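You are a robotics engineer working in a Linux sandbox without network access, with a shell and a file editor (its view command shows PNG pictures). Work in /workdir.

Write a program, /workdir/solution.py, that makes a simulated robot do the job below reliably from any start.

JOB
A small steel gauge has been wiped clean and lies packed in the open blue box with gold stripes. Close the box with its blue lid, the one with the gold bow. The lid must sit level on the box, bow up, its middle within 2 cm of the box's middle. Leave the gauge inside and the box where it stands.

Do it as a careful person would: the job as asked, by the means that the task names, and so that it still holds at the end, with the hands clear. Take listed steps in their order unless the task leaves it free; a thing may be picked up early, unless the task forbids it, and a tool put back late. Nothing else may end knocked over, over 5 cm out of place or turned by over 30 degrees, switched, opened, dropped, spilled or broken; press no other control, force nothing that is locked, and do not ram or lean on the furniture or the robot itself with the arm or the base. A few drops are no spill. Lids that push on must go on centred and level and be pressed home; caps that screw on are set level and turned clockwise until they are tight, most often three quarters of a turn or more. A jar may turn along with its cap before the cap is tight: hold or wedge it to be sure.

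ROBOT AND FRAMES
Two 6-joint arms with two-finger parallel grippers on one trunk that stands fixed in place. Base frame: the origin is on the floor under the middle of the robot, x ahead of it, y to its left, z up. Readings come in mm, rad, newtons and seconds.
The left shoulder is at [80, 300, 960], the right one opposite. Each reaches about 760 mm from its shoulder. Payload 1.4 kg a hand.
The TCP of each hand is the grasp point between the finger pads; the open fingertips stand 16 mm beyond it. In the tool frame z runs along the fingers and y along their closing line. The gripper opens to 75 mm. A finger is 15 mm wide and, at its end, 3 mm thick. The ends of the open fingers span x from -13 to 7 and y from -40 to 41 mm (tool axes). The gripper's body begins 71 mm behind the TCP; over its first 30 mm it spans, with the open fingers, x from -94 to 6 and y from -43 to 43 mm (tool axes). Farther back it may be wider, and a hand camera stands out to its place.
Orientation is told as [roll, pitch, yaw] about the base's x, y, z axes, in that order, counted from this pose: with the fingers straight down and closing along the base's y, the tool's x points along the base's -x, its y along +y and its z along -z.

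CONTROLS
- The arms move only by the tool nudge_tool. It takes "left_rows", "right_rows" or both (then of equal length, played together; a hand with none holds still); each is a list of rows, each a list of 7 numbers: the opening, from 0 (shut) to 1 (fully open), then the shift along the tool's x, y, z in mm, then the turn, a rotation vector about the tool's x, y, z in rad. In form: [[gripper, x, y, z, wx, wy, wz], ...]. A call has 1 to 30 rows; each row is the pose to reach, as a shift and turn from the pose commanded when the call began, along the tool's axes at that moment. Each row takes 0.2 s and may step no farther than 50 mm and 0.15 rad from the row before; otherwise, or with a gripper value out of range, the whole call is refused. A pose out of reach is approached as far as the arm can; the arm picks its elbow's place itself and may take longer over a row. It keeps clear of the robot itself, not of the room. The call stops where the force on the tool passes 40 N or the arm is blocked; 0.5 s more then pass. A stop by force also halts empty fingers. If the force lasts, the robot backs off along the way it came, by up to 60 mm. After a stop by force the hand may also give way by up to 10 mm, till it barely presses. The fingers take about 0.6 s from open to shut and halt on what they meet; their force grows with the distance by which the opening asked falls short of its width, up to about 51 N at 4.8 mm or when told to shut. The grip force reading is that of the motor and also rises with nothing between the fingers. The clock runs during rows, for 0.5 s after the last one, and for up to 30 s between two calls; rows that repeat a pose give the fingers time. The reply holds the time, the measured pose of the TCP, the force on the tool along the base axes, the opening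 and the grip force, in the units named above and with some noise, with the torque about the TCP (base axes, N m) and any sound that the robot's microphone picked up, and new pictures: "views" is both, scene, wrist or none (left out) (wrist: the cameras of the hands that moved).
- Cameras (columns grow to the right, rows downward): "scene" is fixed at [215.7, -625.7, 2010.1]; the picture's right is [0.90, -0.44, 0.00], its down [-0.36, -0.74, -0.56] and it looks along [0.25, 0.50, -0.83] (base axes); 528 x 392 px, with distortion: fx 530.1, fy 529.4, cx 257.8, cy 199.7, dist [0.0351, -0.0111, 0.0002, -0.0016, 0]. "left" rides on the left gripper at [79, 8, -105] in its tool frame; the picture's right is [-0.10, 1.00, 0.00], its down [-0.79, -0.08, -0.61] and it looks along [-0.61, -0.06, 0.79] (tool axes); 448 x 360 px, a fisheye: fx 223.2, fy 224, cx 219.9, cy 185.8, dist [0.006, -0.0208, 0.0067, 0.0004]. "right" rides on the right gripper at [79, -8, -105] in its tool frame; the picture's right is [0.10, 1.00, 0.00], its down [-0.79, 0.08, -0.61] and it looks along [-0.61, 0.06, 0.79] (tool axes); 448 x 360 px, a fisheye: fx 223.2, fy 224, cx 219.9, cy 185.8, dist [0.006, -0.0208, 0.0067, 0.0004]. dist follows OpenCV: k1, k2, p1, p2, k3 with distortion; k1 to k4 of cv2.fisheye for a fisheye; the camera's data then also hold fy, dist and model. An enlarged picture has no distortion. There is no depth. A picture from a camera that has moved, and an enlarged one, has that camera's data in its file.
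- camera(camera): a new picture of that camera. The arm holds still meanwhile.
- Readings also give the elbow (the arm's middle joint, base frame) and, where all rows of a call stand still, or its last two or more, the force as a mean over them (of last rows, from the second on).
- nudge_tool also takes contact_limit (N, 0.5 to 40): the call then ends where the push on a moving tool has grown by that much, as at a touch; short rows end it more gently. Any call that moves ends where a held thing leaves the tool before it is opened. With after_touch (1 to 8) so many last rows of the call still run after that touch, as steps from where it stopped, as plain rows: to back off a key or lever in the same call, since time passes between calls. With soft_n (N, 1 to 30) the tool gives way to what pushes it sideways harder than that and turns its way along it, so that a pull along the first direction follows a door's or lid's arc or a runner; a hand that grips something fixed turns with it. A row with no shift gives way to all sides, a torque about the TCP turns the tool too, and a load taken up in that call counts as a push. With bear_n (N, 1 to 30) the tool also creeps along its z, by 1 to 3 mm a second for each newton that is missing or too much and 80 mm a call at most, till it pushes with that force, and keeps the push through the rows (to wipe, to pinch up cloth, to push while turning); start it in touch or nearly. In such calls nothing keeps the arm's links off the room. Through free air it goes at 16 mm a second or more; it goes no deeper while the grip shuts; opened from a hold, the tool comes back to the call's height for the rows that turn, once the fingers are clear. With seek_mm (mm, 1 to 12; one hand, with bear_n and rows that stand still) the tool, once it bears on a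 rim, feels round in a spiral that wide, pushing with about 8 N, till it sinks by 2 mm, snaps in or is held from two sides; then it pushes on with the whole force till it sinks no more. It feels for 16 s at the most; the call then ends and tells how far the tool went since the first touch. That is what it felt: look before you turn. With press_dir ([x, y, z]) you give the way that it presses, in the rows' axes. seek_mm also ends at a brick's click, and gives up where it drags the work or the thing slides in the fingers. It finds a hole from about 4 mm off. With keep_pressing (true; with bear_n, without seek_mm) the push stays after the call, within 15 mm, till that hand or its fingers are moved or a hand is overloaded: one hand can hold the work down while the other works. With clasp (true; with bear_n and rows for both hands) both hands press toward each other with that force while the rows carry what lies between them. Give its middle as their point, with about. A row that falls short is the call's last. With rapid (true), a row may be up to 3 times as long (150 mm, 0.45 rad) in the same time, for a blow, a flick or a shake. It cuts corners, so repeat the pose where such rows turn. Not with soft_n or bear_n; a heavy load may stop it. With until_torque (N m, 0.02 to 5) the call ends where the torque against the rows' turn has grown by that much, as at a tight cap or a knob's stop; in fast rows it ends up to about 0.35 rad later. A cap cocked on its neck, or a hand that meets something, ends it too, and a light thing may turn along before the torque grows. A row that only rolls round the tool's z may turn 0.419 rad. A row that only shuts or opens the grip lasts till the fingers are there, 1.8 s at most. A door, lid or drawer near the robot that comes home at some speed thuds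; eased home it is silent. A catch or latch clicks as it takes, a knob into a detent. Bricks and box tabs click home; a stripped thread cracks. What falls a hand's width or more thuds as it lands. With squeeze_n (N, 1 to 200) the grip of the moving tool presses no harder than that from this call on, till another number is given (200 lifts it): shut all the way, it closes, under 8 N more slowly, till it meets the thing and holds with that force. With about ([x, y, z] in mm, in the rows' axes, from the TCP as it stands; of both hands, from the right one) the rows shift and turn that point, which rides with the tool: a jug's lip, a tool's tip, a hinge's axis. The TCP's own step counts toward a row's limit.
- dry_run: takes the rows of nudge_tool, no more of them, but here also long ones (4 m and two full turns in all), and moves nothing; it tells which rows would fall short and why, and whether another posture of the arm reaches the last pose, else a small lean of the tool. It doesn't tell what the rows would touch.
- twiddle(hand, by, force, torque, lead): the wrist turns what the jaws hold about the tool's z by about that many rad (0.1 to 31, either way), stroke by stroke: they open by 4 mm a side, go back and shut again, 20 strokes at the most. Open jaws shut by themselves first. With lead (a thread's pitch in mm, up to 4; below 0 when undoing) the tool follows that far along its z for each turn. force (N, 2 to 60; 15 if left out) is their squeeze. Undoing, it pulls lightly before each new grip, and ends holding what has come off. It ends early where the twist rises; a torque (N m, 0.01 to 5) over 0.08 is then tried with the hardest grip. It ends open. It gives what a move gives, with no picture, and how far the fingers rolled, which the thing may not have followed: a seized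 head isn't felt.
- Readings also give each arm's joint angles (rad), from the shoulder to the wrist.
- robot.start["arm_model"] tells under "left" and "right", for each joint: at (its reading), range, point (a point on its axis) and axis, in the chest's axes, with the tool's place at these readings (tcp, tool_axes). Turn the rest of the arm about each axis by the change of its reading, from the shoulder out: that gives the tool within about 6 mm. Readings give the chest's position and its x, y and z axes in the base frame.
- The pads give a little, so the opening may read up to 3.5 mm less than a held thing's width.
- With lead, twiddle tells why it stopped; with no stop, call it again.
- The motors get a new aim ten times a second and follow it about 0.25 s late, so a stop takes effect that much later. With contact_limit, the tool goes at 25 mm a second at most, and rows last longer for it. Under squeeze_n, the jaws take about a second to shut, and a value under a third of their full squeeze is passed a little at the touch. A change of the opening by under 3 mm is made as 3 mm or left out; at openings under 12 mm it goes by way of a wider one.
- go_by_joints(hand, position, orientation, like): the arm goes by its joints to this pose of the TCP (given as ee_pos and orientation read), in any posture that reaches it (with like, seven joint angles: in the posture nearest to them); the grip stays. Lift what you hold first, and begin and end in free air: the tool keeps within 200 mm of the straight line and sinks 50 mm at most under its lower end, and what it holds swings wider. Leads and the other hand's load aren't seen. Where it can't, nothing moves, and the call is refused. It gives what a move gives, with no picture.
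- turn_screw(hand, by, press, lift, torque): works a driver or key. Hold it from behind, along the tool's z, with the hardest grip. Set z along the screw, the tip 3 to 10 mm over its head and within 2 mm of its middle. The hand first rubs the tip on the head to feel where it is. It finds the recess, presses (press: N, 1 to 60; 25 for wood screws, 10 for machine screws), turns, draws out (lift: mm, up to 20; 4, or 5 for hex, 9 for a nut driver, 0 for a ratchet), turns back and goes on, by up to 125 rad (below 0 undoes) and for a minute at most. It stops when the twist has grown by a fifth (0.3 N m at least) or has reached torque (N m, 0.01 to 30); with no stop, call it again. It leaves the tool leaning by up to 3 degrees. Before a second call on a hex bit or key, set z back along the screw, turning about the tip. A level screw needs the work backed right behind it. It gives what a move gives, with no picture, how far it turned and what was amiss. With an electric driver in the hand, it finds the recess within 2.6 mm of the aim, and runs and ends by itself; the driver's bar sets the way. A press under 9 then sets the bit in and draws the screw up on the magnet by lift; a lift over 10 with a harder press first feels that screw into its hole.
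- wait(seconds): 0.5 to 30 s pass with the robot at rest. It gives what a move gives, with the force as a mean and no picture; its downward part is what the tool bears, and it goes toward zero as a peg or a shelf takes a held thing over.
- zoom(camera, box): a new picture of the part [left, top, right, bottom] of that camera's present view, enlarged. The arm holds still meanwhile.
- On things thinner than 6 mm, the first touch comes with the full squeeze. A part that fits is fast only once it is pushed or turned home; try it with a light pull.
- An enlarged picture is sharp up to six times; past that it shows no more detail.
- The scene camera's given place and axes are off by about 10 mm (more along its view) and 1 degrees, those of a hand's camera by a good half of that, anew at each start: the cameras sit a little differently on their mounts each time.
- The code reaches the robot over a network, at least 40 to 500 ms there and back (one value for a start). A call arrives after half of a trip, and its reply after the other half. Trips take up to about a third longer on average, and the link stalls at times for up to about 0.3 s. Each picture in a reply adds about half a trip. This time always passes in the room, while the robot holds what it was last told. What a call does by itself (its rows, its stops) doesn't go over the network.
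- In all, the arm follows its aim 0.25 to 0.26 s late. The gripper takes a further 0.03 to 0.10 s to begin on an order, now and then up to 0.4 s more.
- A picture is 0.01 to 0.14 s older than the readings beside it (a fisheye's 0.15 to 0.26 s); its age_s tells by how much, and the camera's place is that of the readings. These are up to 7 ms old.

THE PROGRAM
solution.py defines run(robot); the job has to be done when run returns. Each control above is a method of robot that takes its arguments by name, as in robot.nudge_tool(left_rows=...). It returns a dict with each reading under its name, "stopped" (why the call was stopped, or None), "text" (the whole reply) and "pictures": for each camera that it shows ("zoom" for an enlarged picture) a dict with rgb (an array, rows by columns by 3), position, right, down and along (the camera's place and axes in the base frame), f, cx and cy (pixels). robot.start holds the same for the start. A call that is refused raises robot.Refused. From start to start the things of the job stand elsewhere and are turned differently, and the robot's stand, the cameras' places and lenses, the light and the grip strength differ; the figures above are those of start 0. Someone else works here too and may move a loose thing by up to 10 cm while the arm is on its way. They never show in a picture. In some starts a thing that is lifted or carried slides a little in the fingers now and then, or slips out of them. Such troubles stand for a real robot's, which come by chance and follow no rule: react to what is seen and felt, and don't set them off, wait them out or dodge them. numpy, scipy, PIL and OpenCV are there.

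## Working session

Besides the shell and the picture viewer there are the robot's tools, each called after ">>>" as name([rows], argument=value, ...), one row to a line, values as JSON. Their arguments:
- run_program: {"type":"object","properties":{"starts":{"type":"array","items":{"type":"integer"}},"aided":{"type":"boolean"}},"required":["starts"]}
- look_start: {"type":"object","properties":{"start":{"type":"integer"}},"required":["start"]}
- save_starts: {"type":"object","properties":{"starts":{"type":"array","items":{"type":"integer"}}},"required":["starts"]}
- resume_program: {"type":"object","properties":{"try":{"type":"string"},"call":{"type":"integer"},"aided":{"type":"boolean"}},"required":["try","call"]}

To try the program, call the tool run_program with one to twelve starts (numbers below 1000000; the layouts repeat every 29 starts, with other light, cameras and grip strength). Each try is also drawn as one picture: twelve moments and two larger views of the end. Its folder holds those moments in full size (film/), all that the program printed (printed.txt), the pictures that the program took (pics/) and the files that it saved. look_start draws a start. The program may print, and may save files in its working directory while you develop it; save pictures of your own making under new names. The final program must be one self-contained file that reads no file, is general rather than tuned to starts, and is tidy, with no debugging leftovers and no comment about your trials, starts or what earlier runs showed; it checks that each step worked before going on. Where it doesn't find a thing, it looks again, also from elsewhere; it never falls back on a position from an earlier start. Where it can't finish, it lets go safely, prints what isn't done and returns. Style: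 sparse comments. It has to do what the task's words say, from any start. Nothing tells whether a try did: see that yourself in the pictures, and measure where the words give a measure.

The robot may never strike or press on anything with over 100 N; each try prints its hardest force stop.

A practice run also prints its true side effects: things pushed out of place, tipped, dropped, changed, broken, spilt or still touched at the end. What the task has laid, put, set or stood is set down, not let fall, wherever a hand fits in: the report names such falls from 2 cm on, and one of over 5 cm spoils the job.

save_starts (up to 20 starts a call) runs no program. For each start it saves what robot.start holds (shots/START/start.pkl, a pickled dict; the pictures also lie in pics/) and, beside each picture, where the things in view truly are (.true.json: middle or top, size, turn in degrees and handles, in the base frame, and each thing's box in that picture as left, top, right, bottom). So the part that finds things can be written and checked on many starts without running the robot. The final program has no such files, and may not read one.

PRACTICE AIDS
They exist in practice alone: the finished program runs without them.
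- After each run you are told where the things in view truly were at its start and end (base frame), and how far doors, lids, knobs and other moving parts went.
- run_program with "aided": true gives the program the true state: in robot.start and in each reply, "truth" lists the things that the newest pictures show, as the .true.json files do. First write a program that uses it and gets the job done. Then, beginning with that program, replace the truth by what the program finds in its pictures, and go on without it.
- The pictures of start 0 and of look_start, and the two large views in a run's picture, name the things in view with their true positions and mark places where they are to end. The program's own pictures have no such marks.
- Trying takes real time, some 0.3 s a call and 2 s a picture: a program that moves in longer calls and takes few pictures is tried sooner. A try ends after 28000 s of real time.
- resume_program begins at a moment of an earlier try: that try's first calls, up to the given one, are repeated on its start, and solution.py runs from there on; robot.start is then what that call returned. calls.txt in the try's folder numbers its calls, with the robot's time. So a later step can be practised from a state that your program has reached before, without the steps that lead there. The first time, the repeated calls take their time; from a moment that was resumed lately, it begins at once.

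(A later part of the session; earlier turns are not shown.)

```bash
cd /workdir; cat > solution.py <<'P'
def run(robot):
    def show(r):
        t = [l for l in r["text"].split("\n") if not l.startswith(("left_", "right_", "chest", "clock"))]
        print([r[k] for k in ("clock", "stopped", "left_ee_pos", "right_ee_pos")], t)
    show(robot.start)
    rows = [[1, 0, -8 * k, 0, 0, 0, 0] for k in range(1, 9)]
    print(robot.dry_run(left_rows=rows)["text"][:700])
    show(robot.nudge_tool(left_rows=rows))
    show(robot.nudge_tool(right_rows=[[1, 0, -20 * k, 0, 0, 0, 0] for k in range(1, 7)]))
    show(robot.nudge_tool(left_rows=[[1, 0, 0, 0, 0, 0, 0]] * 2))
    show(robot.nudge_tool(left_rows=rows))
P
```

```text
(no output)
```

>>> resume_program(try="023_start2901", call=41)

```text
start 2901: the program ran to its end; ended at 89 s after 5 calls; force stops 0; side effects: none; picture: runs/026_start2901/film.png
truly, at the start (base frame, mm): box lid middle [522.0, -143.0, 926.0], turned -168.0 degrees; gift box middle [513.0, 150.0, 948.0], turned 90.0 degrees; lobe gauge middle [502.0, 150.0, 907.0], turned 90.0 degrees; round-nose pliers middle [637.0, 310.0, 905.0], turned -175.0 degrees; round-nose pliers moving handle middle [659.0, 285.0, 905.0], turned to 5.0 degrees (shut 0.0, open 30.0); flat-nose pliers middle [641.0, 228.0, 905.0], turned 170.0 degrees; flat-nose pliers moving handle middle [651.0, 200.0, 905.0], turned to 5.0 degrees (shut 0.0, open 30.0); resin pendant middle [623.0, -140.0, 902.0], turned 90.0 degrees; resin pendant middle [698.0, -140.0, 902.0], turned 90.0 degrees; resin bear keyring middle [782.0, -260.0, 915.0], turned 83.0 degrees; bead mat middle [713.0, 50.0, 902.0], turned 90.0 degrees; resin pendant middle [773.0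, -140.0, 902.0], turned 90.0 degrees; composing table bead cupboard door middle [474.0, 325.0, 485.0], turned to 0.0 degrees (shut 0.0, open 105.0); composing table cord cupboard door middle [474.0, -225.0, 485.0], turned to 0.0 degrees (shut 0.0, open 105.0); weighing dish middle [803.0, 170.0, 914.0], turned 90.0 degrees; star charm middle [779.0, -508.0, 904.0], turned 99.0 degrees
truly, at the end (base frame, mm): box lid middle [541.0, -35.0, 926.0], turned -174.0 degrees; gift box middle [513.0, 150.0, 948.0], turned 90.0 degrees; resin pendant middle [623.0, -140.0, 902.0], turned 90.0 degrees; lobe gauge middle [502.0, 150.0, 907.0], turned 90.0 degrees; resin pendant middle [698.0, -140.0, 902.0], turned 90.0 degrees; bead mat middle [713.0, 50.0, 902.0], turned 90.0 degrees; resin pendant middle [773.0, -140.0, 902.0], turned 90.0 degrees; flat-nose pliers moving handle middle [651.0, 200.0, 905.0], turned to 5.0 degrees (shut 0.0, open 30.0); flat-nose pliers middle [641.0, 228.0, 905.0], turned 170.0 degrees; resin bear keyring middle [782.0, -260.0, 915.0], turned 83.0 degrees; dice keyring middle [776.0, -322.0, 909.0], turned 83.0 degrees; round-nose pliers moving handle middle [659.0, 285.0, 905.0], turned to 5.0 degrees (shut 0.0, open 30.0); weighing dish middle [803.0, 170.0, 914.0], turned 90.0 degrees; round-nose pliers middle [637.0, 310.0, 905.0], turned -175.0 degrees
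truly, parts that move: round-nose pliers moving handle turns from 0 (shut) to 30 (open) degrees: 5 at the start, 5 to 5 on the way, 5 at the end; flat-nose pliers moving handle turns from 0 (shut) to 30 (open) degrees: 5 at the start, 5 to 5 on the way, 5 at the end; composing table bead cupboard door turns from 0 (shut) to 105 (open) degrees: 0 at the start, 0 to 0 on the way, 0 at the end; composing table cord cupboard door turns from 0 (shut) to 105 (open) degrees: 0 at the start, 0 to 0 on the way, 0 at the end
[81.3, None, [460.4, -13.7, 1012.3], [377.5, -178.0, 1129.4]] ['left hand out of reach, approached as far as the arm can: row 2 (row 2: the arm would meet the other arm; short by 9.0 mm and 0.0 rad)', "left joints allow a turn about the tool's z of: [0.0, -1.222]"]
left hand would fall short: row 1, 2, 3, 4, 5, 6, 7, 8 (row 1: the arm would meet the other arm; short by 8.0 mm and 0.0 rad; no clear posture reaches the last pose from here; it does with the tool turned by [-0.262, -0.07, -0.454] rad about the base axes)
[82.8, None, [460.4, -13.7, 1012.3], [377.5, -178.0, 1129.4]] ['left hand out of reach, approached as far as the arm can: row 1 (row 1: the arm would meet the other arm; short by 8.0 mm and 0.0 rad)', "left joints allow a turn about the tool's z of: [0.0, -1.222]"]
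[85.0, None, [460.5, -13.7, 1012.3], [391.2, -294.5, 1125.7]] ["right joints allow a turn about the tool's z of: [2.269, -2.094]"]
[86.3, None, [460.5, -13.7, 1012.4], [391.1, -294.7, 1125.7]] ["left joints allow a turn about the tool's z of: [2.967, -1.222]"]
[88.8, None, [478.5, -75.7, 1014.0], [391.2, -294.7, 1125.8]] ["left joints allow a turn about the tool's z of: [0.524, -1.047]"]
```

```bash
cd /workdir; ls; ls src dev; wc -l src/*; cat dev/build.sh; cat dev/final.py
```

```text
__pycache__
dbg.txt
dev
pics
rec.pkl
runs
shots
solution.py
src
src_013
src_018
start0
dev:
base.py
bow.py
build.sh
buildf.sh
dbg.py
e1.py
fault.py
final.py
final_023.py
fr.py
ins.py
kin.py
lib.py
m.png
m0.png
m1.png
m12.png
m24.png
m36.png
mont.py
p1.py
p2.py
p3.py
p4.py
p5.py
p6.py
p7.py
q1.py
reach.py
rp.py
rq.py
s.sh
summ.py
t1.py
t2.py
t3.py
t4.py
v1.py
v2.py
v3.py
v4.py
v5.py
v6.py
v7.py
vt.py
x1.py

src:
a_vision.py
b_arm.py
c_world.py
d_plan.py
e_job.py
  349 src/a_vision.py
  184 src/b_arm.py
  188 src/c_world.py
  194 src/d_plan.py
  245 src/e_job.py
 1160 total
#!/bin/sh
cd /workdir; cat src/a_vision.py src/b_arm.py src/c_world.py src/d_plan.py src/e_job.py dev/dbg.py > solution.py; python3 -m py_compile solution.py
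import re
out=[]
for f in 'a_vision b_arm c_world d_plan e_job'.split():
    for l in open(f'/workdir/src/{f}.py'):
        if re.match(r'\s*(else: )?(DBG|STATE|TRACK)\(',l) or re.match(r'\s*self\.dbg\b',l): continue
        out.append(l)
open('/workdir/solution.py','w').write(''.join(out))
```

```bash
cd /workdir; cat src/b_arm.py src/e_job.py
```

```text
# ---------------------------------------------------------------- arms

FINGERS_DOWN = np.diag([-1.0, 1.0, -1.0])
FINGERTIPS = np.array([[3.8, -40.1, 16.0], [3.8, 40.1, 16.0]])
JOINTS = [0, 1, 3, 4, 5, 6]
# Balls (x, y, z, radius in the tool frame) that cover the open fingers, the gripper's body, the wrist and the camera.
HAND = np.r_[grid([0], [-38, 38], [8], [9]), grid([-30, -8], [-42, 42], [-28], [14]),
             grid([-80, -45, -12], [-45, 0, 45], [-80], [22]), grid([-45], [0], [-130, -180], [45]),
             grid([40], [0], [-110], [12]), grid([79], [0], [-105], [21])]


class Trouble(Exception):
    """A step did not work; the job goes on from a fresh look."""


def hand_pose(p, heading, lean):
    """Fingers leaning out from straight down toward the heading, closing level."""
    return frame(p, turn([0, 0, heading]) @ turn([0, -lean, 0]) @ FINGERS_DOWN)


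def tip_near(view, pixel):
    """The end of the dark finger that lies near this pixel."""
    left, top = np.rint(pixel).astype(int) - 34
    patch = cv2.resize(view.rgb[top:top + 80, left:left + 68].mean(2), None, fx=4, fy=4, interpolation=cv2.INTER_CUBIC)
    dark = (patch < (np.percentile(patch, 3) + np.percentile(patch, 65)) / 2).astype(np.uint8)
    dark = cv2.morphologyEx(dark, cv2.MORPH_OPEN, cv2.getStructuringElement(cv2.MORPH_ELLIPSE, (13, 13)))
    count, labels, stats, _ = cv2.connectedComponentsWithStats(dark)
    if count < 2:
        return np.array([left, top], float)
    rows, cols = np.nonzero(labels == 1 + stats[1:, cv2.CC_STAT_AREA].argmax())
    end = rows < rows.min() + 12
    return (np.array([cols[end].mean(), rows[end].mean()]) + 0.5) / 4 - 0.5 + [left, top]


class Arm:
    """One arm. Its true joint angles are the read ones plus an offset that the sightings reveal."""

    def __init__(self, robot, name, readings):
        self.robot, self.name, self.readings = robot, name, readings
        model, chest = robot.start["arm_model"][name], np.array(robot.start["chest position"])
        self.zero, self.limits, points, axes = (np.array(model[k])[JOINTS] for k in ("at", "range", "point", "axis"))
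        self.points, self.axes, self.base = points + chest, unit(axes), points[0] + chest
        self.tool = frame(model["tcp"] + chest, Rotation.from_matrix(np.array(model["tool_axes"]).T).as_matrix())
        self.offset, self.aim, self.opening = np.zeros(6), self.read_pose, 1.0
        self.picture = robot.start["pictures"][name]
        self.mount = inv(self.read_pose) @ View(self.picture).pose

    @property
    def read_pose(self):
        R = Rotation.from_euler("xyz", self.readings[self.name + "_orientation"]).as_matrix()
        return frame(self.readings[self.name + "_ee_pos"], R @ FINGERS_DOWN)

    @property
    def joints(self):
        return np.array(self.readings[self.name + "_joint angles"])[JOINTS]

    @property
    def width(self):
        return self.readings[self.name + "_grip_width"]

    @property
    def pose(self):
        true, read = self.forward([self.joints + self.offset, self.joints])[0]
        return true @ inv(read) @ self.read_pose

    @property
    def camera_pose(self):
        return self.pose @ self.mount

    def error_map(self):
        """A point, and how the camera shifts and turns about it with each unknown."""
        T, J = self.forward([self.joints + self.offset])
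        return T[0, :3, 3], J[0]

    def calibrate(self, view):
        """Corrects the camera's place on the hand by where it shows the open fingertips."""
        view.pose = self.mount
        seen = np.array([tip_near(view, pixel) for pixel in view.project(FINGERTIPS)[0]])
        fit = least_squares(lambda shift: (view.project(FINGERTIPS - shift)[0] - seen).ravel(), np.zeros(3))
        if np.abs(fit.fun).max() > 2.5 or np.linalg.norm(fit.x) > 28:
            return False
        self.mount = frame(fit.x) @ self.mount
        return True

    def forward(self, q):
        """Tool poses and Jacobians for rows of joint angles."""
        T, points, axes = np.tile(np.eye(4), (len(q), 1, 1)), [], []
        for point, axis, angles in zip(self.points, self.axes, (q - self.zero).T):
            points.append(T[:, :3, :3] @ point + T[:, :3, 3])
            axes.append(T[:, :3, :3] @ axis)
            link = np.tile(np.eye(4), (len(q), 1, 1))
            link[:, :3, :3] = turn(angles[:, None] * axis)
            link[:, :3, 3] = point - link[:, :3, :3] @ point
            T = T @ link
        T = T @ self.tool
        return T, np.concatenate([np.cross(axes, T[:, :3, 3] - points), axes], -1).transpose(1, 2, 0)

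    def solve(self, goals):
        """True joint angles for a stack of tool poses, and which poses they reach."""
        goals, scale = np.asarray(goals), np.array([1, 1, 1, 200, 200, 200.0])
        q, todo = np.tile(self.zero, (len(goals), 1)), np.arange(len(goals))
        for _ in range(25):
            T, J = self.forward(q[todo])
            error, J = between(T, goals[todo]) * scale, J * scale[:, None]
            normal = np.swapaxes(J, 1, 2) @ J + 20 * np.eye(6)
            step = np.linalg.solve(normal, np.swapaxes(J, 1, 2) @ error[..., None])[..., 0]
            step /= np.maximum(1, np.abs(step).max(1, keepdims=True) / 0.5)
            q[todo] = np.clip(q[todo] + step, *self.limits.T)
            todo = todo[np.linalg.norm(error, axis=1) > 0.1]
            if not len(todo):
                break
        return q, ~np.isin(np.arange(len(goals)), todo)

    def strain(self, goals):
        """How near each pose is to a straight elbow or a joint's stop: 0 is at ease, 1 the most allowed, inf beyond."""
        q, reached = self.solve(goals)
        q = q - self.offset
        room = np.minimum(q - self.limits[:, 0], self.limits[:, 1] - q).min(1)
        strain = np.maximum((1.05 - q[:, 2]) / 0.5, (0.35 - room) / 0.3).clip(0)
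        return np.where(reached & (strain <= 1), strain ** 2, np.inf)

    def reading_at(self, goal):
        """What the tool's pose will read when it truly is at the goal, or just short of it at full stretch."""
        q, reached = self.solve([frame(short * unit(self.base - goal[:3, 3])) @ goal for short in (0, 5, 10, 20)])
        if not reached.any():
            raise Trouble(f"a pose is out of the {self.name} arm's reach")
        return self.forward(q - self.offset)[0][reached.argmax()]

    def send(self, aims, **options):
        """Plays the commanded poses."""
        aims = aims + aims[-1:]
        for start in range(0, len(aims), 30):
            part = aims[start:start + 30]
            rows = [[self.opening, *map(float, between(np.eye(4), inv(self.aim) @ aim))] for aim in part]
            reply = self.robot.nudge_tool(**{self.name + "_rows": rows}, **options)
            self.readings.update(reply)
            if reply["stopped"]:
                DBG('  STOPPED', self.name, reply["stopped"], '|', reply["text"][:300])
                self.aim = self.read_pose
                raise Trouble(f"the {self.name} arm was stopped: {reply['stopped']}")
            self.aim = part[-1]

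    def move(self, *goals, pace=25.0):
        aims = [self.aim]
        for goal in goals:
            aims += line(aims[-1], self.reading_at(goal), pace)
        self.send(aims[1:])

    def nudge(self, goal, gain=1.0, pace=8.0, wiggle=0.0):
        """Moves the command by what the tool still lacks of the goal, so the joints' lag is kept.
        A wiggle, a shrinking level spiral of that radius, frees the joints of their friction at the end."""
        aim = moved(self.aim, gain * between(self.reading_at(self.pose), self.reading_at(goal)))
        spiral = [frame(turn(k * np.pi / 2 * UP) @ [wiggle * (1 - k / 12), 0, 0]) @ aim for k in range(13)]
        self.send(line(self.aim, aim, pace) + (spiral if wiggle else []))

    def home_in(self, goal, tolerance, tries=4, pace=8.0):
        """Nudges until the tool is within the tolerance (mm, rad) of the goal."""
        for _ in range(tries):
            error = between(self.pose, goal)
            if (np.abs(error) < tolerance).all():
                break
            self.nudge(goal, 0.85, pace)

    def grip(self, opening, **options):
        self.opening = opening
        self.send([self.aim], **options)


class SceneCamera:
    """The fixed camera. Its true pose is the given one, moved by an offset that the sightings reveal."""
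    name = "scene"

    def __init__(self, robot):
        self.picture, self.offset = robot.start["pictures"][self.name], np.zeros(6)
        self.given = View(self.picture).pose

    @property
    def camera_pose(self):
        return moved(self.given, self.offset)

    def error_map(self):
        return self.camera_pose[:3, 3], np.eye(6)


# ---------------------------------------------------------------- the job

HOVER = 14.0


class Job:
    def __init__(self, robot):
        readings = dict(robot.start)
        self.arms = [Arm(robot, name, readings) for name in ("left", "right")]
        self.scene = SceneCamera(robot)
        self.world = World(robot, [self.scene, *self.arms])
        self.plan = Planner(self.world, self.arms)
        self.holder = self.grasp = None
        self.asleep, self.lookouts = list(self.arms), deque(LOOKOUTS)
        self.trail, self.stagings = [], 0

    @property
    def lid(self):
        return self.holder.pose @ inv(self.grasp) if self.holder else self.world.pose[LID]

    @property
    def box(self):
        return self.world.pose[BOX]

    @property
    def holding(self):
        return self.holder is not None and 8 < self.holder.width < 28

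    def wake(self):
        while self.asleep:
            arm = self.asleep.pop(0)
            calibrated = arm.calibrate(View(arm.picture))
            arm.move(raised(arm.pose, 110), Planner.rest(arm), pace=40)
            if not calibrated:
                arm.calibrate(self.world.shoot(arm))
            DBG('calibrate', calibrated, arm.mount[:3, 3])

    def park(self, lookout):
        for arm in self.arms:
            goal = Planner.rest(arm, lookout)
            if arm is not self.holder and np.linalg.norm(between(arm.pose, goal)[:3]) > 50:
                arm.move(*self.plan.route(arm, goal, self.lid) if self.plan.nearest_x else [goal], pace=35)

    def survey(self):
        missing = [LID, BOX]
        for lookout in self.lookouts:
            DBG('survey')
            self.park(lookout)
            views = self.world.overview()
            for _ in range(2):
                missing = [shape for shape in missing if not self.world.locate(views, shape)]
            if not missing:
                STATE(self)
                return self.plan.note_table()
        raise Trouble(f"the {'lid' if LID in missing else 'box'} is not in sight")

    def closed(self):
        lid = inv(self.box) @ self.lid
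        return np.hypot(*lid[:2, 3]) < 10 and lid[2, 3] < SEATED + 6 and lean_of(lid) < rad(3)

    def close_views(self, cameras):
        middle = (self.lid[:3, 3] + self.box[:3, 3]) / 2
        radius = 110 + np.linalg.norm(middle - self.box[:3, 3])
        return {camera: self.world.shoot(camera, middle - 25 * UP, radius) for camera in cameras}

    def take(self, pick):
        arm = pick.arm
        self.world.pose[LID] = pick.lid
        DBG('take', arm.name, f'cost {pick.cost:.2f} lean {np.degrees(np.arccos(-pick.grasp[2,2])):.0f} skew {np.degrees(yaw_of(inv(pick.lid) @ swung(pick))):.0f} x {pick.grasp[0,3]:.0f}')
        arm.move(*self.plan.route(arm, approach(self.lid @ pick.before)[0], self.lid))
        for stage, above, tolerance in ((1, 0, [5, 5, 5, .05, .05, .05]),
                                        (2, 3, [3, 3, 2.5, .03, .03, .04]),
                                        (2, 0, [4, 4, 3.5, .04, .04, .05])):
            self.world.loosen(LID, NUDGED)
            if not self.world.follow({arm: self.world.shoot(arm)}, LID):
                raise Trouble("the lid is no longer where it was")
            goal = approach(self.lid @ pick.before)[stage]
            if above:
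                arm.nudge(raised(goal, above))
            arm.home_in(goal, tolerance)
        lift = self.plan.lift(self.lid)
        self.holder, self.grasp = arm, pick.grasp
        arm.grip(0.0, squeeze_n=30)
        self.check_hold()
        self.trail = [arm.pose, raised(arm.pose, lift)]
        arm.home_in(self.trail[-1], [9, 9, 7, .1, .1, .1], 3)
        self.check_hold()

    def check_hold(self, views=None):
        """Measures how the lid lies in the hand."""
        arm, world = self.holder, self.world
        if not self.holding:
            raise Trouble("the lid is not in the hand")
        world.hang(arm, self.lid, LOOSE)
        if not world.follow(views or {arm: world.shoot(arm)}, LID):
            world.hang(arm, self.lid, 3 * LOOSE)
            if not world.follow(self.close_views(world.cameras), LID):
                raise Trouble("the lid is not seen in the hand")
        self.grasp = inv(world.pose[LID]) @ arm.pose
        DBG('  grasp', self.grasp[:3, 3], Rotation.from_matrix(self.grasp[:3, :3] @ FINGERS_DOWN).as_euler('ZYX', degrees=True), arm.width)

    def measure(self):
        """Sights the held lid and the box together; returns the lid's pose in the box's frame."""
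        views = self.close_views([self.holder, self.plan.helper, self.scene])
        self.check_hold(views)
        self.world.loosen(BOX, NUDGED / 3)
        if not self.world.follow(views, BOX, 0.7) and not self.world.locate(self.world.overview(), BOX):
            raise Trouble("the box is out of sight")
        self.grasp = inv(self.world.pose[LID]) @ self.holder.pose
        STATE(self)
        return inv(self.box) @ self.lid

    def bring(self, lid):
        hand = lid @ self.grasp
        self.trail.append(hand)
        self.holder.nudge(hand, pace=15)
        self.holder.home_in(hand, [6, 6, 5, .03, .03, .05], 2)

    def carry(self):
        for _ in range(5):
            self.measure()
            cost, way = self.plan.carry(self.lid, self.grasp)
            DBG('carry', f'{cost:.2f}', [desc(T) for T in way])
            if cost == np.inf:
                break
            self.bring(way[0])
            if len(way) == 1:
                return
        raise Trouble("no way to carry the lid to the box")

    def put_on(self):
        arm, plan = self.holder, self.plan
        self.carry()
        plan.helper.move(*plan.route(plan.helper, plan.watch(), None))
        for tries in range(16):
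            self.measure()
            goal = squared(self.lid, self.box) @ frame((-0.5, 0, HOVER))
            error = np.abs(between(self.lid, goal))
            DBG('  align', between(self.lid, goal) * DEG)
            misfit = error[:2].max() + BOX.half * error[5]
            if error[:2].max() > 40:
                self.carry()
            elif misfit > 1.2 + 0.15 * tries or error[2] > 9 or lean_of(self.lid) > rad(1.5):
                arm.nudge(goal @ self.grasp, np.array([.85, .85, .7, .85, .85, .85]), wiggle=4)
            elif self.slide_on():
                return
        raise Trouble("the lid does not go on")

    def slide_on(self):
        """Lowers the aligned lid. If it lands on the rim, it is worked toward the middle, or else lifted again."""
        arm, start = self.holder, self.box
        arm.nudge(raised(arm.pose, start[2, 3] - 7 - self.lid[2, 3]), pace=3)
        for wiggle in (4.5, 6, 7, 7, 0):
            DBG('  down', arm.readings[arm.name + '_force'], 'lag', between(arm.read_pose, arm.aim)[:3])
            lid = self.measure()
            if apply(lid, LID_RIM)[:, 2].max() < -2.5 and np.abs(lid[:2, 3]).max() < 4:
                arm.nudge(raised(arm.pose, SEATED - 2 - lid[2, 3]), pace=4)
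                return True
            if not wiggle or np.abs(lid[:2, 3]).max() > 12 or np.linalg.norm(between(start, self.box)[:2]) > 6:
                break
            step = between(self.lid, squared(self.lid, self.box)) * [1, 1, 0, 0, 0, 1] - [0, 0, 2, 0, 0, 0]
            arm.nudge(moved(self.lid, step) @ self.grasp, wiggle=wiggle)
        DBG('  lift')
        arm.home_in(raised(arm.pose, self.plan.lift(self.lid)), [9, 9, 6, .1, .1, .1], 3)
        return False

    def set_aside(self, stop):
        arm = self.holder
        way = self.plan.shift(self.lid, stop, arm, self.grasp)
        if not way:
            raise Trouble("no way to carry the lid past the box")
        for lid in way:
            self.trail.append(lid @ self.grasp)
            arm.nudge(self.trail[-1], pace=15)
            self.check_hold()
        arm.home_in(raised(arm.pose, TABLE - lowest(self.lid)), [8, 8, 3, .1, .1, .1], 3)

    def let_go(self):
        arm = self.holder
        self.world.put(LID, self.lid, LOOSE)
        self.holder, self.trail = None, []
        arm.grip(1.0)
        arm.move(backed(arm.pose, 20, 35), backed(arm.pose, 70, 70), pace=15)

    def give_up_hold(self):
        """Takes a lid that is still held back along its way, and lets go of it where it lay."""
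        if self.holder:
            self.holder.grip(0.0)
            if self.holding:
                self.park(LOOKOUTS[0])
            while self.trail and self.holding:
                self.holder.home_in(self.trail.pop(), [8, 8, 5, .1, .1, .1], 3)
            self.let_go()

    def start_over(self):
        self.lookouts.rotate(-1)
        self.world.distrust(0.3)

    def inspect(self):
        views = self.close_views(self.world.cameras)
        self.world.loosen(BOX, NUDGED)
        self.world.follow(views, BOX)
        self.world.search_at_box(views)
        DBG('inspect')
        STATE(self)

    def advance(self):
        """Takes the lid to the box, or first to a place from which it can be taken there."""
        direct, staged = self.plan.closing(self.lid), self.plan.staging(self.lid)
        if direct and (not staged or direct.cost < staged[0].cost + 0.5 + self.stagings):
            self.take(direct)
            self.put_on()
            self.let_go()
            self.inspect()
        elif staged:
            self.take(staged[0])
            self.set_aside(staged[1])
            self.stagings += 1
            self.let_go()
        else:
            raise Trouble("no hand can take the lid where it lies")


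def run(robot):
    job, setbacks = Job(robot), []
    for attempts_left in reversed(range(12)):
        try:
            job.wake()
            job.give_up_hold()
            if len(setbacks) > 3 and len(set(setbacks[-4:])) == 1:
                break
            job.survey()
            if job.closed():
                print("The box is closed.")
                return
            if attempts_left:
                job.advance()
        except (Trouble, robot.Refused, np.linalg.LinAlgError) as trouble:
            DBG('TROUBLE', trouble)
            print("Setback:", trouble)
            setbacks.append(str(trouble))
            job.start_over()
    print("Not done: the lid is not on the box.")
```

```bash
cd /workdir; cat src/c_world.py src/d_plan.py; cat dev/dbg.py dev/buildf.sh dev/fault.py dev/s.sh
```

```text
# ---------------------------------------------------------------- where things are

WORKPLACE, WORKPLACE_REACH = (600, 0), (220, 420)
SEATED = -26.0  # height of the lid's rim over the box's when it is home
JOINT_ERRORS = np.array([.015, .02, .02, .06, .06, .06])
# Doubts about a pose (mm, rad).
MOUNTED = np.array([12, 12, 12, .015, .015, .015])
STANDING = np.array([150, 150, 1.5, .002, .002, 1.0])
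NUDGED = np.array([3, 3, 0, 0, 0, .03])
LOOSE = np.array([5, 5, 5, .1, .1, .1])
PERCHED = np.array([20, 20, 12, .12, .12, .2])
SIGHTING = np.array([.25, .25, .25, .003, .003, .003])


def squared(lid, box):
    """The lid's pose centred on the box's rim, in the nearest quarter turn."""
    return box @ upright(0, 0, 0, np.round(yaw_of(inv(box) @ lid) / (np.pi / 2)) * np.pi / 2)


class World:
    """A Kalman filter over the poses of box and lid and over the errors of the three cameras."""

    def __init__(self, robot, cameras):
        self.robot, self.cameras, self.pose, self.joints = robot, cameras, {}, {}
        self.slot = {key: slice(6 * i, 6 * i + 6) for i, key in enumerate([*cameras, BOX, LID])}
        self.cov = np.zeros((6 * len(self.slot),) * 2)
        self.distrust(1.0)

    def saved(self):
        return dict(self.pose), self.cov.copy(), [camera.offset for camera in self.cameras]

    def restore(self, state):
        self.pose, self.cov = dict(state[0]), state[1].copy()
        for camera, offset in zip(self.cameras, state[2]):
            camera.offset = offset

    def loosen(self, key, doubt):
        self.cov[self.slot[key], self.slot[key]] += np.diag(np.square(doubt))

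    def distrust(self, share):
        for camera in self.cameras:
            self.loosen(camera, share * (JOINT_ERRORS if isinstance(camera, Arm) else MOUNTED))

    def put(self, shape, pose, doubt):
        self.pose[shape] = pose
        self.cov[self.slot[shape], :] = self.cov[:, self.slot[shape]] = 0
        self.loosen(shape, doubt)

    def drift(self, arm):
        """An arm's errors change as its joints travel."""
        travel = np.abs(arm.joints - self.joints.get(arm, arm.joints))
        self.loosen(arm, np.minimum(travel, 0.003) + 0.01 * travel + 0.0005)
        self.joints[arm] = arm.joints

    def hang(self, arm, pose, doubt):
        """Makes the lid share the errors of the arm that holds it."""
        self.drift(arm)
        self.put(LID, pose, np.zeros(6))
        share = np.eye(len(self.cov))
        share[self.slot[LID]] -= self.sighting_map(arm, LID)
        self.cov = share @ self.cov @ share.T
        self.loosen(LID, doubt)

    def others(self, shape):
        if shape is LID and LID in self.pose and self.pose[LID][2, 3] > BOX.rest - 45:
            return []
        return [item for item in self.pose.items() if item[0] is not shape]

    def shoot(self, camera, around=None, radius=115.0):
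        """A new picture; enlarged around the point if that gains detail."""
        if isinstance(camera, Arm):
            self.drift(camera)
        if around is not None:
            view = View(camera.picture, camera.camera_pose)
            pixel, inside = view.project(around)
            half = np.array([1.25, 1]) * radius * view.focal[0] / np.linalg.norm(around - view.eye)
            if inside and half[1] < 0.35 * view.size[1]:
                box = np.r_[np.maximum(pixel - half, 0), np.minimum(pixel + half, view.size)]
                reply = self.robot.zoom(camera=camera.name, box=[int(round(x)) for x in box])
                return View(reply["pictures"]["zoom"], camera.camera_pose)
        return View(self.robot.camera(camera=camera.name)["pictures"][camera.name], camera.camera_pose)

    def overview(self):
        return {camera: self.shoot(camera) for camera in self.cameras}

    def sighting_map(self, camera, shape):
        """How each unknown shifts and turns the shape in this camera's picture."""
        pivot, J = camera.error_map()
        H = np.zeros((6, len(self.cov)))
        H[:, self.slot[shape]] = np.eye(6)
        H[:, self.slot[camera]] = -np.r_[J[:3] + np.cross(J[3:].T, self.pose[shape][:3, 3] - pivot).T, J[3:]]
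        return H

    def doubt(self, camera, shape):
        H = self.sighting_map(camera, shape)
        return np.sqrt(np.diag(H @ self.cov @ H.T))

    def compare(self, camera, shape, fit):
        """How far a sighting is from what is expected, how far it may be, and its merit in view of that."""
        H, miss = self.sighting_map(camera, shape), between(self.pose[shape], fit.pose)
        depth = np.r_[0.006 * (fit.pose[:3, 3] - camera.camera_pose[:3, 3]), 0, 0, 0]
        spread = H @ self.cov @ H.T + 2 * fit.cov + np.outer(depth, depth) + np.diag(np.square(SIGHTING))
        return miss, spread, fit.support - 0.006 * miss @ np.linalg.solve(spread, miss)

    def absorb(self, camera, shape, fit):
        miss, spread, merit = self.compare(camera, shape, fit)
        DBG('    see', camera.name, 'box' if shape.is_box else 'lid', f'{fit.support:.2f} {merit:.2f}', miss * DEG, np.sqrt(np.diag(fit.cov)) * DEG)
        gain = self.cov @ self.sighting_map(camera, shape).T @ np.linalg.inv(spread)
        self.cov = self.cov - gain @ spread @ gain.T
        step = gain @ miss
        for each in self.cameras:
            each.offset = each.offset + step[self.slot[each]]
        for each in self.pose:
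            self.pose[each] = moved(self.pose[each], step[self.slot[each]])

    def sight(self, camera, view, shape):
        """Looks for the shape where it should be; returns the merit of the sighting, or 0."""
        view.pose, best, best_merit, least = camera.camera_pose, None, 0.0, 0.52
        doubt = 2 * self.doubt(camera, shape) + [4, 4, 4, .025, .025, .04]
        TRACK(view, shape, self.pose[shape], doubt, self.others(shape))
        for fit in view.track(shape, self.pose[shape], doubt, self.others(shape)):
            merit = self.compare(camera, shape, fit)[2]
            if merit > least:
                best, best_merit, least = fit, merit, merit + 0.03
            if least > 0.85:
                break
        if best:
            self.absorb(camera, shape, best)
        else: DBG('    miss', camera.name, 'box' if shape.is_box else 'lid', f'{fit.support:.2f} {merit:.2f}')
        return best_merit

    def follow(self, views, shape, enough=0.6):
        """Whether the shape is where it should be. The sightings are undone unless one has enough merit."""
        state = self.saved()
        if max([self.sight(camera, view, shape) for camera, view in views.items()]) > enough:
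            return True
        self.restore(state)
        return False

    def search(self, views, shape):
        """Looks for the shape standing anywhere on the table; a weak sighting needs a second one."""
        state, centre = self.saved(), np.r_[WORKPLACE, shape.rest]
        for camera, view in views.items():
            view.pose = camera.camera_pose
            self.put(shape, frame(centre), STANDING)
            doubt = np.minimum(1.5 * self.doubt(camera, shape) + [0, 0, 5, .01, .01, 0], [40, 40, 50, .12, .12, .3])
            fit = view.find(shape, centre, WORKPLACE_REACH, doubt, self.others(shape))
            DBG('    search', camera.name, 'box' if shape.is_box else 'lid', f'{fit.support:.2f}', desc(fit.pose))
            self.pose[shape] = upright(*fit.pose[:2, 3], shape.rest, yaw_of(fit.pose))
            merit = self.compare(camera, shape, fit)[2]
            if merit > 0.6:
                self.absorb(camera, shape, fit)
                if self.follow({other: views[other] for other in views if other is not camera}, shape) or merit > 0.72:
                    return True
            self.restore(state)
        return False

    def search_at_box(self, views):
        """Looks for the lid lying on the box, tipped over its rim or leaning against it."""
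        box, last = self.pose[BOX], self.pose[LID]
        guesses, level = [last, raised(squared(last, box), SEATED)], upright(0, 0, 0, yaw_of(inv(box) @ last))
        for eighth in range(8):
            way = turn(eighth * np.pi / 4 * UP)[:, 0]
            for out, height, tilt in [(5, -12, 10), (40, -6, 12), (112, -44, 50)][:3 - eighth % 2]:
                guesses.append(box @ frame(out * way + height * UP, turn(rad(tilt) * np.cross(UP, way))) @ level)
        fits = []
        for camera, view in views.items():
            view.pose = camera.camera_pose
            fits += [view.fit(LID, view.fit(LID, guess, PERCHED, (), 12.0).pose, PERCHED, (), 5.0) for guess in guesses]
        best = max(fits, key=lambda fit: fit.support)
        DBG('    perch', f'{best.support:.2f}', desc(inv(box) @ best.pose), 'guess', divmod([f is best for f in fits].index(True), len(guesses)))
        if best.support < 0.65:
            return False
        self.put(LID, best.pose, LOOSE)
        return self.follow(views, LID)

    def locate(self, views, shape):
        """Looks for the shape where it was, then wherever it may have got to."""
        if shape not in self.pose:
            return self.search(views, shape)
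        self.loosen(shape, NUDGED)
        searches = [lambda: self.search(views, shape)]
        if shape is LID and BOX in self.pose:
            was_lifted = self.pose[LID][2, 3] > TABLE + 50
            searches.insert(0 if was_lifted else 1, lambda: self.search_at_box(views))
        return self.follow(views, shape, 0.7) or any(search() for search in searches) or self.follow(views, shape, 0.62)


# ---------------------------------------------------------------- plans

TWIST = rad(6)       # the bow is turned on the lid by this much
BOW_END, BOW_SIDE = 47.0, 9.0
CROSSING = 30.0      # height of the lid's rim over the box's while it is carried there
LIFT = 26.0
LOOKOUTS = ((370, 260, 1120, -20, 38), (380, 180, 1130, -5, 36), (350, 370, 1130, 5, 40))  # x, y, z, heading, lean
LID_RIM = np.vstack([grid([LID.half], np.linspace(-65, 65, 11), [0]) @ turn(k * np.pi / 2 * UP) for k in range(4)])
Pick = namedtuple("Pick", "cost arm lid before grasp")  # the tool's pose in the lid's frame before and after shutting


def straddle(short, skew):
    """For open fingers at a skew to the bow: the place of their tips from its near end, and the width between them
    that the bow takes up."""
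    depth = BOW_END + 8 - short
    outer, inner = BOW_SIDE * np.cos(skew), -BOW_SIDE / np.cos(skew) - depth * abs(np.tan(skew))
    return (depth, np.sign(skew) * (outer + inner) / 2, 37), outer - inner


def grasp_of(lean, short=0, skew=0):
    """The tool's pose in the lid's frame with the fingertips beside the knot, or this far short of it."""
    near_end = upright(0, 0, 0, TWIST) @ upright(-BOW_END, 0, 0, skew)
    return near_end @ hand_pose(straddle(short, skew)[0], 0, rad(lean)) @ frame((0, 0, -16))


def lowest(lid):
    return apply(lid, LID_RIM)[:, 2].min()


def backed(hand, back, up):
    """The hand drawn back from where it leans, and raised."""
    return frame(back * np.cross(UP, hand[:3, 1]) + up * UP) @ hand


def swung(pick):
    """The lid after fingers that shut at a skew have swung its bow into line."""
    return pick.lid @ pick.before @ inv(pick.grasp)


def approach(hand):
    """Poses to look from, to come down from, and to shut the fingers at."""
    return backed(hand, 70, 65), backed(hand, 18, 28), hand


class Planner:
    def __init__(self, world, arms):
        self.world, self.arms, self.nearest_x = world, arms, None

    def note_table(self):
        """The nearest corner of what stands on the table at first tells how near the lid may be set down."""
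        corners = [apply(T, grid([-s.half, s.half], [-s.half, s.half], [0])) for s, T in self.world.pose.items()]
        self.nearest_x = self.nearest_x or np.min(corners, axis=(0, 1))[0] + 50

    @property
    def box(self):
        return self.world.pose[BOX]

    @property
    def closer(self):
        return min(self.arms, key=lambda arm: np.linalg.norm(arm.base - self.box[:3, 3]))

    @property
    def helper(self):
        return next(arm for arm in self.arms if arm is not self.closer)

    def lid_gap(self, lids):
        rims = np.einsum("nij,mj->nmi", np.asarray(lids)[:, :3], np.c_[LID_RIM, np.ones(len(LID_RIM))])
        return BOX.distance(self.box, rims).min(1)

    def cost(self, arm, hands, lid=None, margin=8.0):
        """The strain at each tool pose; inf where the hand comes too near the table, the box or this lid."""
        balls = np.einsum("nij,mj->nmi", np.asarray(hands)[:, :3], np.c_[HAND[:, :3], np.ones(len(HAND))])
        gap = np.minimum(balls[..., 2] - TABLE + margin - 4, BOX.distance(self.box, balls))
        if lid is not None:
            gap = np.minimum(gap, LID.distance(raised(lid, 22), balls))
        return np.where((gap - HAND[:, 3]).min(1) > margin, arm.strain(hands), np.inf)

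    def lift(self, lid):
        """How far the lid has to rise to come free."""
        return LIFT if lowest(lid) < TABLE + 20 else self.box[2, 3] + 20 - lowest(lid)

    def picks(self, arm, lid, leans, skews):
        """The ways for the arm to take the lid."""
        if lean_of(lid) > rad(4):
            leans = (*leans, 66, 71)
        picks, hands, skews = [], [], np.unique(rad(np.outer((1, -1), skews)))
        for side, lean, skew, short in product((0, np.pi), leans, skews, (0, 10, 20, 30)):
            squeezed = short + BOW_SIDE * abs(np.sin(skew))
            pick = Pick(0, arm, lid @ upright(0, 0, 0, side), grasp_of(lean, short, skew), grasp_of(lean, squeezed))
            gap = self.lid_gap(line(pick.lid, swung(pick))).min() if skew else np.inf
            if gap > -8 and straddle(short, skew)[1] < 63:
                cost = (skew / rad(25)) ** 2 + (short / 30) ** 2 + ((lean - 55) / 25) ** 2 + (max(12 - gap, 0) / 6) ** 2
                picks.append(pick._replace(cost=cost))
                hands += [*approach(pick.lid @ pick.before), raised(pick.lid @ pick.before, self.lift(lid))]
        strains = self.cost(arm, hands, margin=8 if lowest(lid) < TABLE + 20 else -4).reshape(len(picks), -1).max(1)
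        return [pick._replace(cost=pick.cost + strain) for pick, strain in zip(picks, strains) if strain < np.inf]

    def seat(self, grasp):
        """The cost and the pose of the lid on the box's rim, in the quarter turn that suits the arm best."""
        seats = [self.box @ upright(0, 0, 0, k * np.pi / 2) for k in range(4)]
        costs = self.closer.strain([raised(seat, CROSSING) @ grasp for seat in seats])
        return costs.min(), seats[costs.argmin()]

    def carry(self, lid, grasp):
        """The cost of bringing the lifted lid over the box, and the lid's poses on that way."""
        cost, seat = self.seat(grasp)
        over = raised(seat, CROSSING)
        if cost == np.inf or lowest(lid) > self.box[2, 3] + 12 or np.linalg.norm(lid[:2, 3] - over[:2, 3]) < 100:
            return cost, [over]
        (x, y), turned = lid[:2, 3], wrap(yaw_of(seat) - yaw_of(lid))
        xs = [max(x - back, min(x, self.nearest_x)) for back in (0, 25, 50, 80, 120)]
        ys, yaws = np.linspace(y, (y + over[1, 3]) / 2, 6), yaw_of(lid) + np.linspace(0, turned, 3)
        vias = [upright(*via) for via in product(xs, ys, [over[2, 3]], yaws)]
        costs = self.closer.strain([via @ grasp for via in vias]) + [0.002 * (x - via[0, 3]) for via in vias]
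        least_gap = min(15, self.lid_gap([lid])[0] - 2)
        for i in np.argsort(costs)[:np.isfinite(costs).sum()]:
            if self.lid_gap(line(lid, vias[i], 8) + [raised(vias[i], -CROSSING)]).min() > least_gap:
                return max(cost, costs[i]), [vias[i], over]
        return np.inf, []

    def closing(self, lid):
        """The best way to take the lid straight to the box, or None."""
        best, picks = None, self.picks(self.closer, lid, (50, 54, 57, 59, 61), (0, 15, 30))
        for pick in sorted(picks, key=lambda pick: pick.cost + self.seat(pick.grasp)[0])[:6]:
            held = raised(swung(pick), self.lift(lid))
            cost = pick.cost + self.carry(held, pick.grasp)[0]
            if cost < (best.cost if best else np.inf):
                best = pick._replace(cost=cost)
        return best

    def stops(self):
        """Places beside the box from which the lid is easy to put on, with their costs."""
        arm, (x, y) = self.closer, self.box[:2, 3]
        toward = np.sign(self.helper.base[1] - arm.base[1])
        grasps = [grasp_of(lean, short) for lean, short in ((52, 0), (56, 0), (60, 0), (61, 10), (61, 20))]
        stops = [upright(self.nearest_x + out, y + toward * aside, TABLE, toward * rad(yaw))
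                 for out in (0, 25) for aside in (170, 185, 205) for yaw in range(-15, 50, 10)]
        costs = np.min([self.cost(arm, [raised(stop, 60) @ grasp for stop in stops]) + self.seat(grasp)[0]
                        for grasp in grasps], 0)
        free = np.isfinite(costs) & (self.lid_gap(stops) > 22)
        return [(costs[i], stops[i]) for i in np.flatnonzero(free)]

    def staging(self, lid):
        """The best way to take the lid and set it down at a better place, and that place; or None."""
        stops, options = self.stops(), []
        for arm in self.arms if stops else ():
            picks = self.picks(arm, lid, (35, 42, 48, 54, 58, 61), (0, 15, 25, 35, 43, 50, 58))
            for pick in sorted(picks, key=lambda pick: pick.cost)[:12]:
                hands = [raised(stop, up) @ pick.grasp for _, stop in stops for up in (0, LIFT)]
                costs = self.cost(arm, hands).reshape(-1, 2).max(1)
                options += [(pick.cost + cost + later, pick, stop) for cost, (later, stop) in zip(costs, stops)]
        for cost, pick, stop in sorted(options, key=lambda option: option[0]):
            if cost < np.inf and self.shift(raised(swung(pick), self.lift(lid)), stop, pick.arm, pick.grasp):
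                return pick._replace(cost=cost), stop
        return None

    def shift(self, lid, stop, arm, grasp):
        """The lifted lid's poses on a way past the box to above the stop; empty if there is none."""
        end = raised(stop, LIFT)
        least_gap = min(12, self.lid_gap([lid])[0] - 2)
        for via in (None, frame(end[:3, 3], lid[:3, :3]), frame(np.r_[end[:2, 3], lid[2, 3]], lid[:3, :3])):
            way = [end] if via is None else [via, end]
            lids = [T for A, B in zip([lid] + way, way) for T in line(A, B, 10)]
            if self.lid_gap(lids).min() > least_gap and np.isfinite(self.cost(arm, [T @ grasp for T in lids])).all():
                return way
        return []

    def route(self, arm, goal, lid):
        """Tool poses on a free way to the goal for an empty hand. Backing out of where it is counts as free."""
        start, rest = arm.pose, self.rest(arm)
        out, above = backed(start, 30, 50), backed(goal, 30, 50)
        for margin in (20, 8, 0):
            for way in ([start], [start, above], [out, above], [start, rest], [out, rest], [out, rest, above]):
                hands = [T for A, B in zip(way, way[1:] + [goal]) for T in line(A, B, 15)]
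                if np.isfinite(self.cost(arm, hands, lid, margin)).all():
                    return [T for T in way if T is not start] + [goal]
        raise Trouble(f"no free way for the {arm.name} hand")

    @staticmethod
    def rest(arm, lookout=LOOKOUTS[0]):
        """A pose clear of the table from which the hand's camera overlooks it."""
        side, (x, y, z, heading, lean) = np.sign(arm.base[1]), lookout
        return hand_pose((x, side * y, z), side * rad(heading), rad(lean))

    def watch(self):
        """A pose from which the helper's camera sees box and lid from the side."""
        arm, middle = self.helper, self.box[:3, 3]
        toward = np.sign(middle[1] - arm.base[1])
        eye_to_tool = frame(-arm.mount[:3, 3])
        poses = [hand_pose(middle + [-back, -toward * 330, 14], toward * rad(heading), rad(63)) @ eye_to_tool
                 for back, heading in ((15, 70), (30, 62), (45, 55), (150, 50), (220, 40))]
        return next((T for T, cost in zip(poses, self.cost(arm, poses)) if cost < 0.7), self.rest(arm))


np.set_printoptions(precision=1,suppress=True,linewidth=200)
DEG=np.array([1,1,1,57.3,57.3,57.3])
def desc(T): return f"{T[:3,3]} yaw {np.degrees(yaw_of(T)):.1f} up {np.degrees(T[:2,2])}"
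_log=open('dbg.txt','w')
def DBG(*a): print(*a,file=_log,flush=True)
def STATE(job):
    rd=job.arms[0].readings
    tr={t['name']:t for t in rd.get('truth',[])}
    DBG(f"  t={rd['clock']:.0f} box",desc(job.box),'| lid',desc(job.lid),'| rel',desc(inv(job.box)@job.lid))
    if tr: DBG('     truth',*[(tr[k]['centre'],tr[k]['yaw'],tr[k]['tilt']) for k in ('gift box','box lid') if k in tr])
    DBG('     offsets',*[np.degrees(a.offset) for a in job.arms])
import pickle as _pk
_rec=open('rec.pkl','wb')
_init=View.__init__
def _i(self,picture,pose=None):
    _init(self,picture,pose); self.pic={k:v for k,v in picture.items()}
_n=[0]
def TRACK(self,shape,guess,doubt,others):
    _pk.dump(dict(pic=self.pic,pose=self.pose,box=shape.is_box,guess=guess,doubt=doubt,others=[(s.is_box,T) for s,T in others],n=_n[0]),_rec); _rec.flush()
    _log.write(f'#{_n[0]}'); _n[0]+=1
View.__init__=_i
#!/bin/sh
cd /workdir; sh dev/build.sh; sed "s/^FAULTS=.*/FAULTS=$1/" dev/fault.py >> solution.py; python3 -m py_compile solution.py


# dev only: let the lid fall at a chosen place (box frame offset of the lid, keyed by the box's true place)
FAULTS=eval(open('/workdir/dev/faults.txt').read()) if False else __FAULTS__
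_carry=Job.carry
_done=[0]
def _faulty(self):
    _carry(self)
    if _done[0]: return
    _done[0]=1
    t={t['name']:t for t in self.world.robot.start['truth']}
    key=round(t['gift box']['centre'][0])
    dx,dy,dz,yaw=FAULTS[key]
    for _ in range(2):
        self.measure()
        goal=frame((dx,dy,dz))@squared(self.lid,self.box)@upright(0,0,0,rad(yaw))
        self.holder.nudge(goal@self.grasp,wiggle=4)
    self.measure()
    DBG('FAULT',key)
    self.holder.grip(0.5); self.holder.grip(0.0)
    raise Trouble('injected drop')
Job.carry=_faulty
#!/bin/sh
# compact view of a run's log: s.sh RUN [width]
python3 - "$@" <<'P'
import sys,re
w=int(sys.argv[2]) if len(sys.argv)>2 else 170
out=[];acc=''
for l in open(f'/workdir/runs/{sys.argv[1]}/dbg.txt'):
    l=l.rstrip()
    m=re.match(r'(#\d+)? +see (\w)\w+ (\w)\w+ [\d.]+ ([\d.-]+)',l)
    if m: acc+=f' {m[2]}{m[3]}{m[4][1:]}'; continue
    m=re.match(r'(#\d+)? +miss (\w)\w+ (\w)',l)
    if m: acc+=f' {m[2]}{m[3]}-{m[1]}'; continue
    if 'offsets' in l or 'calibrate True' in l: continue
    m=re.match(r' +t=(\d+) box (\[.*?\]) yaw (\S+) .*\| rel (.*)',l)
    if m: out.append(f' t={m[1]} box {m[2]} rel {m[4]}'); continue
    m=re.match(r' +truth \(\[(.*?)\], (.*?), (.*?)\) \(\[(.*?)\], (.*?), (.*?)\)',l)
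    if m:
        b=[float(x) for x in m[1].split(',')]; d=[float(x) for x in m[4].split(',')]
        out[-1]+=f' || box {b[0]:.0f},{b[1]:.0f} y{float(m[2]):.0f} rel {d[0]-b[0]:.0f},{d[1]-b[1]:.0f},{d[2]-1023:.0f} y{float(m[5]):.0f} t{m[6]}'; continue
    if 'truth' in l: continue
    if 'grasp' in l: l+=acc; acc=''
    elif acc and not l.startswith('  align'): out.append('   '+acc); acc=''
    out.append(l)
print('\n'.join(re.sub(r'(?<=\S) +',' ',x).replace('[ ','[')[:w] for x in out))
P
```

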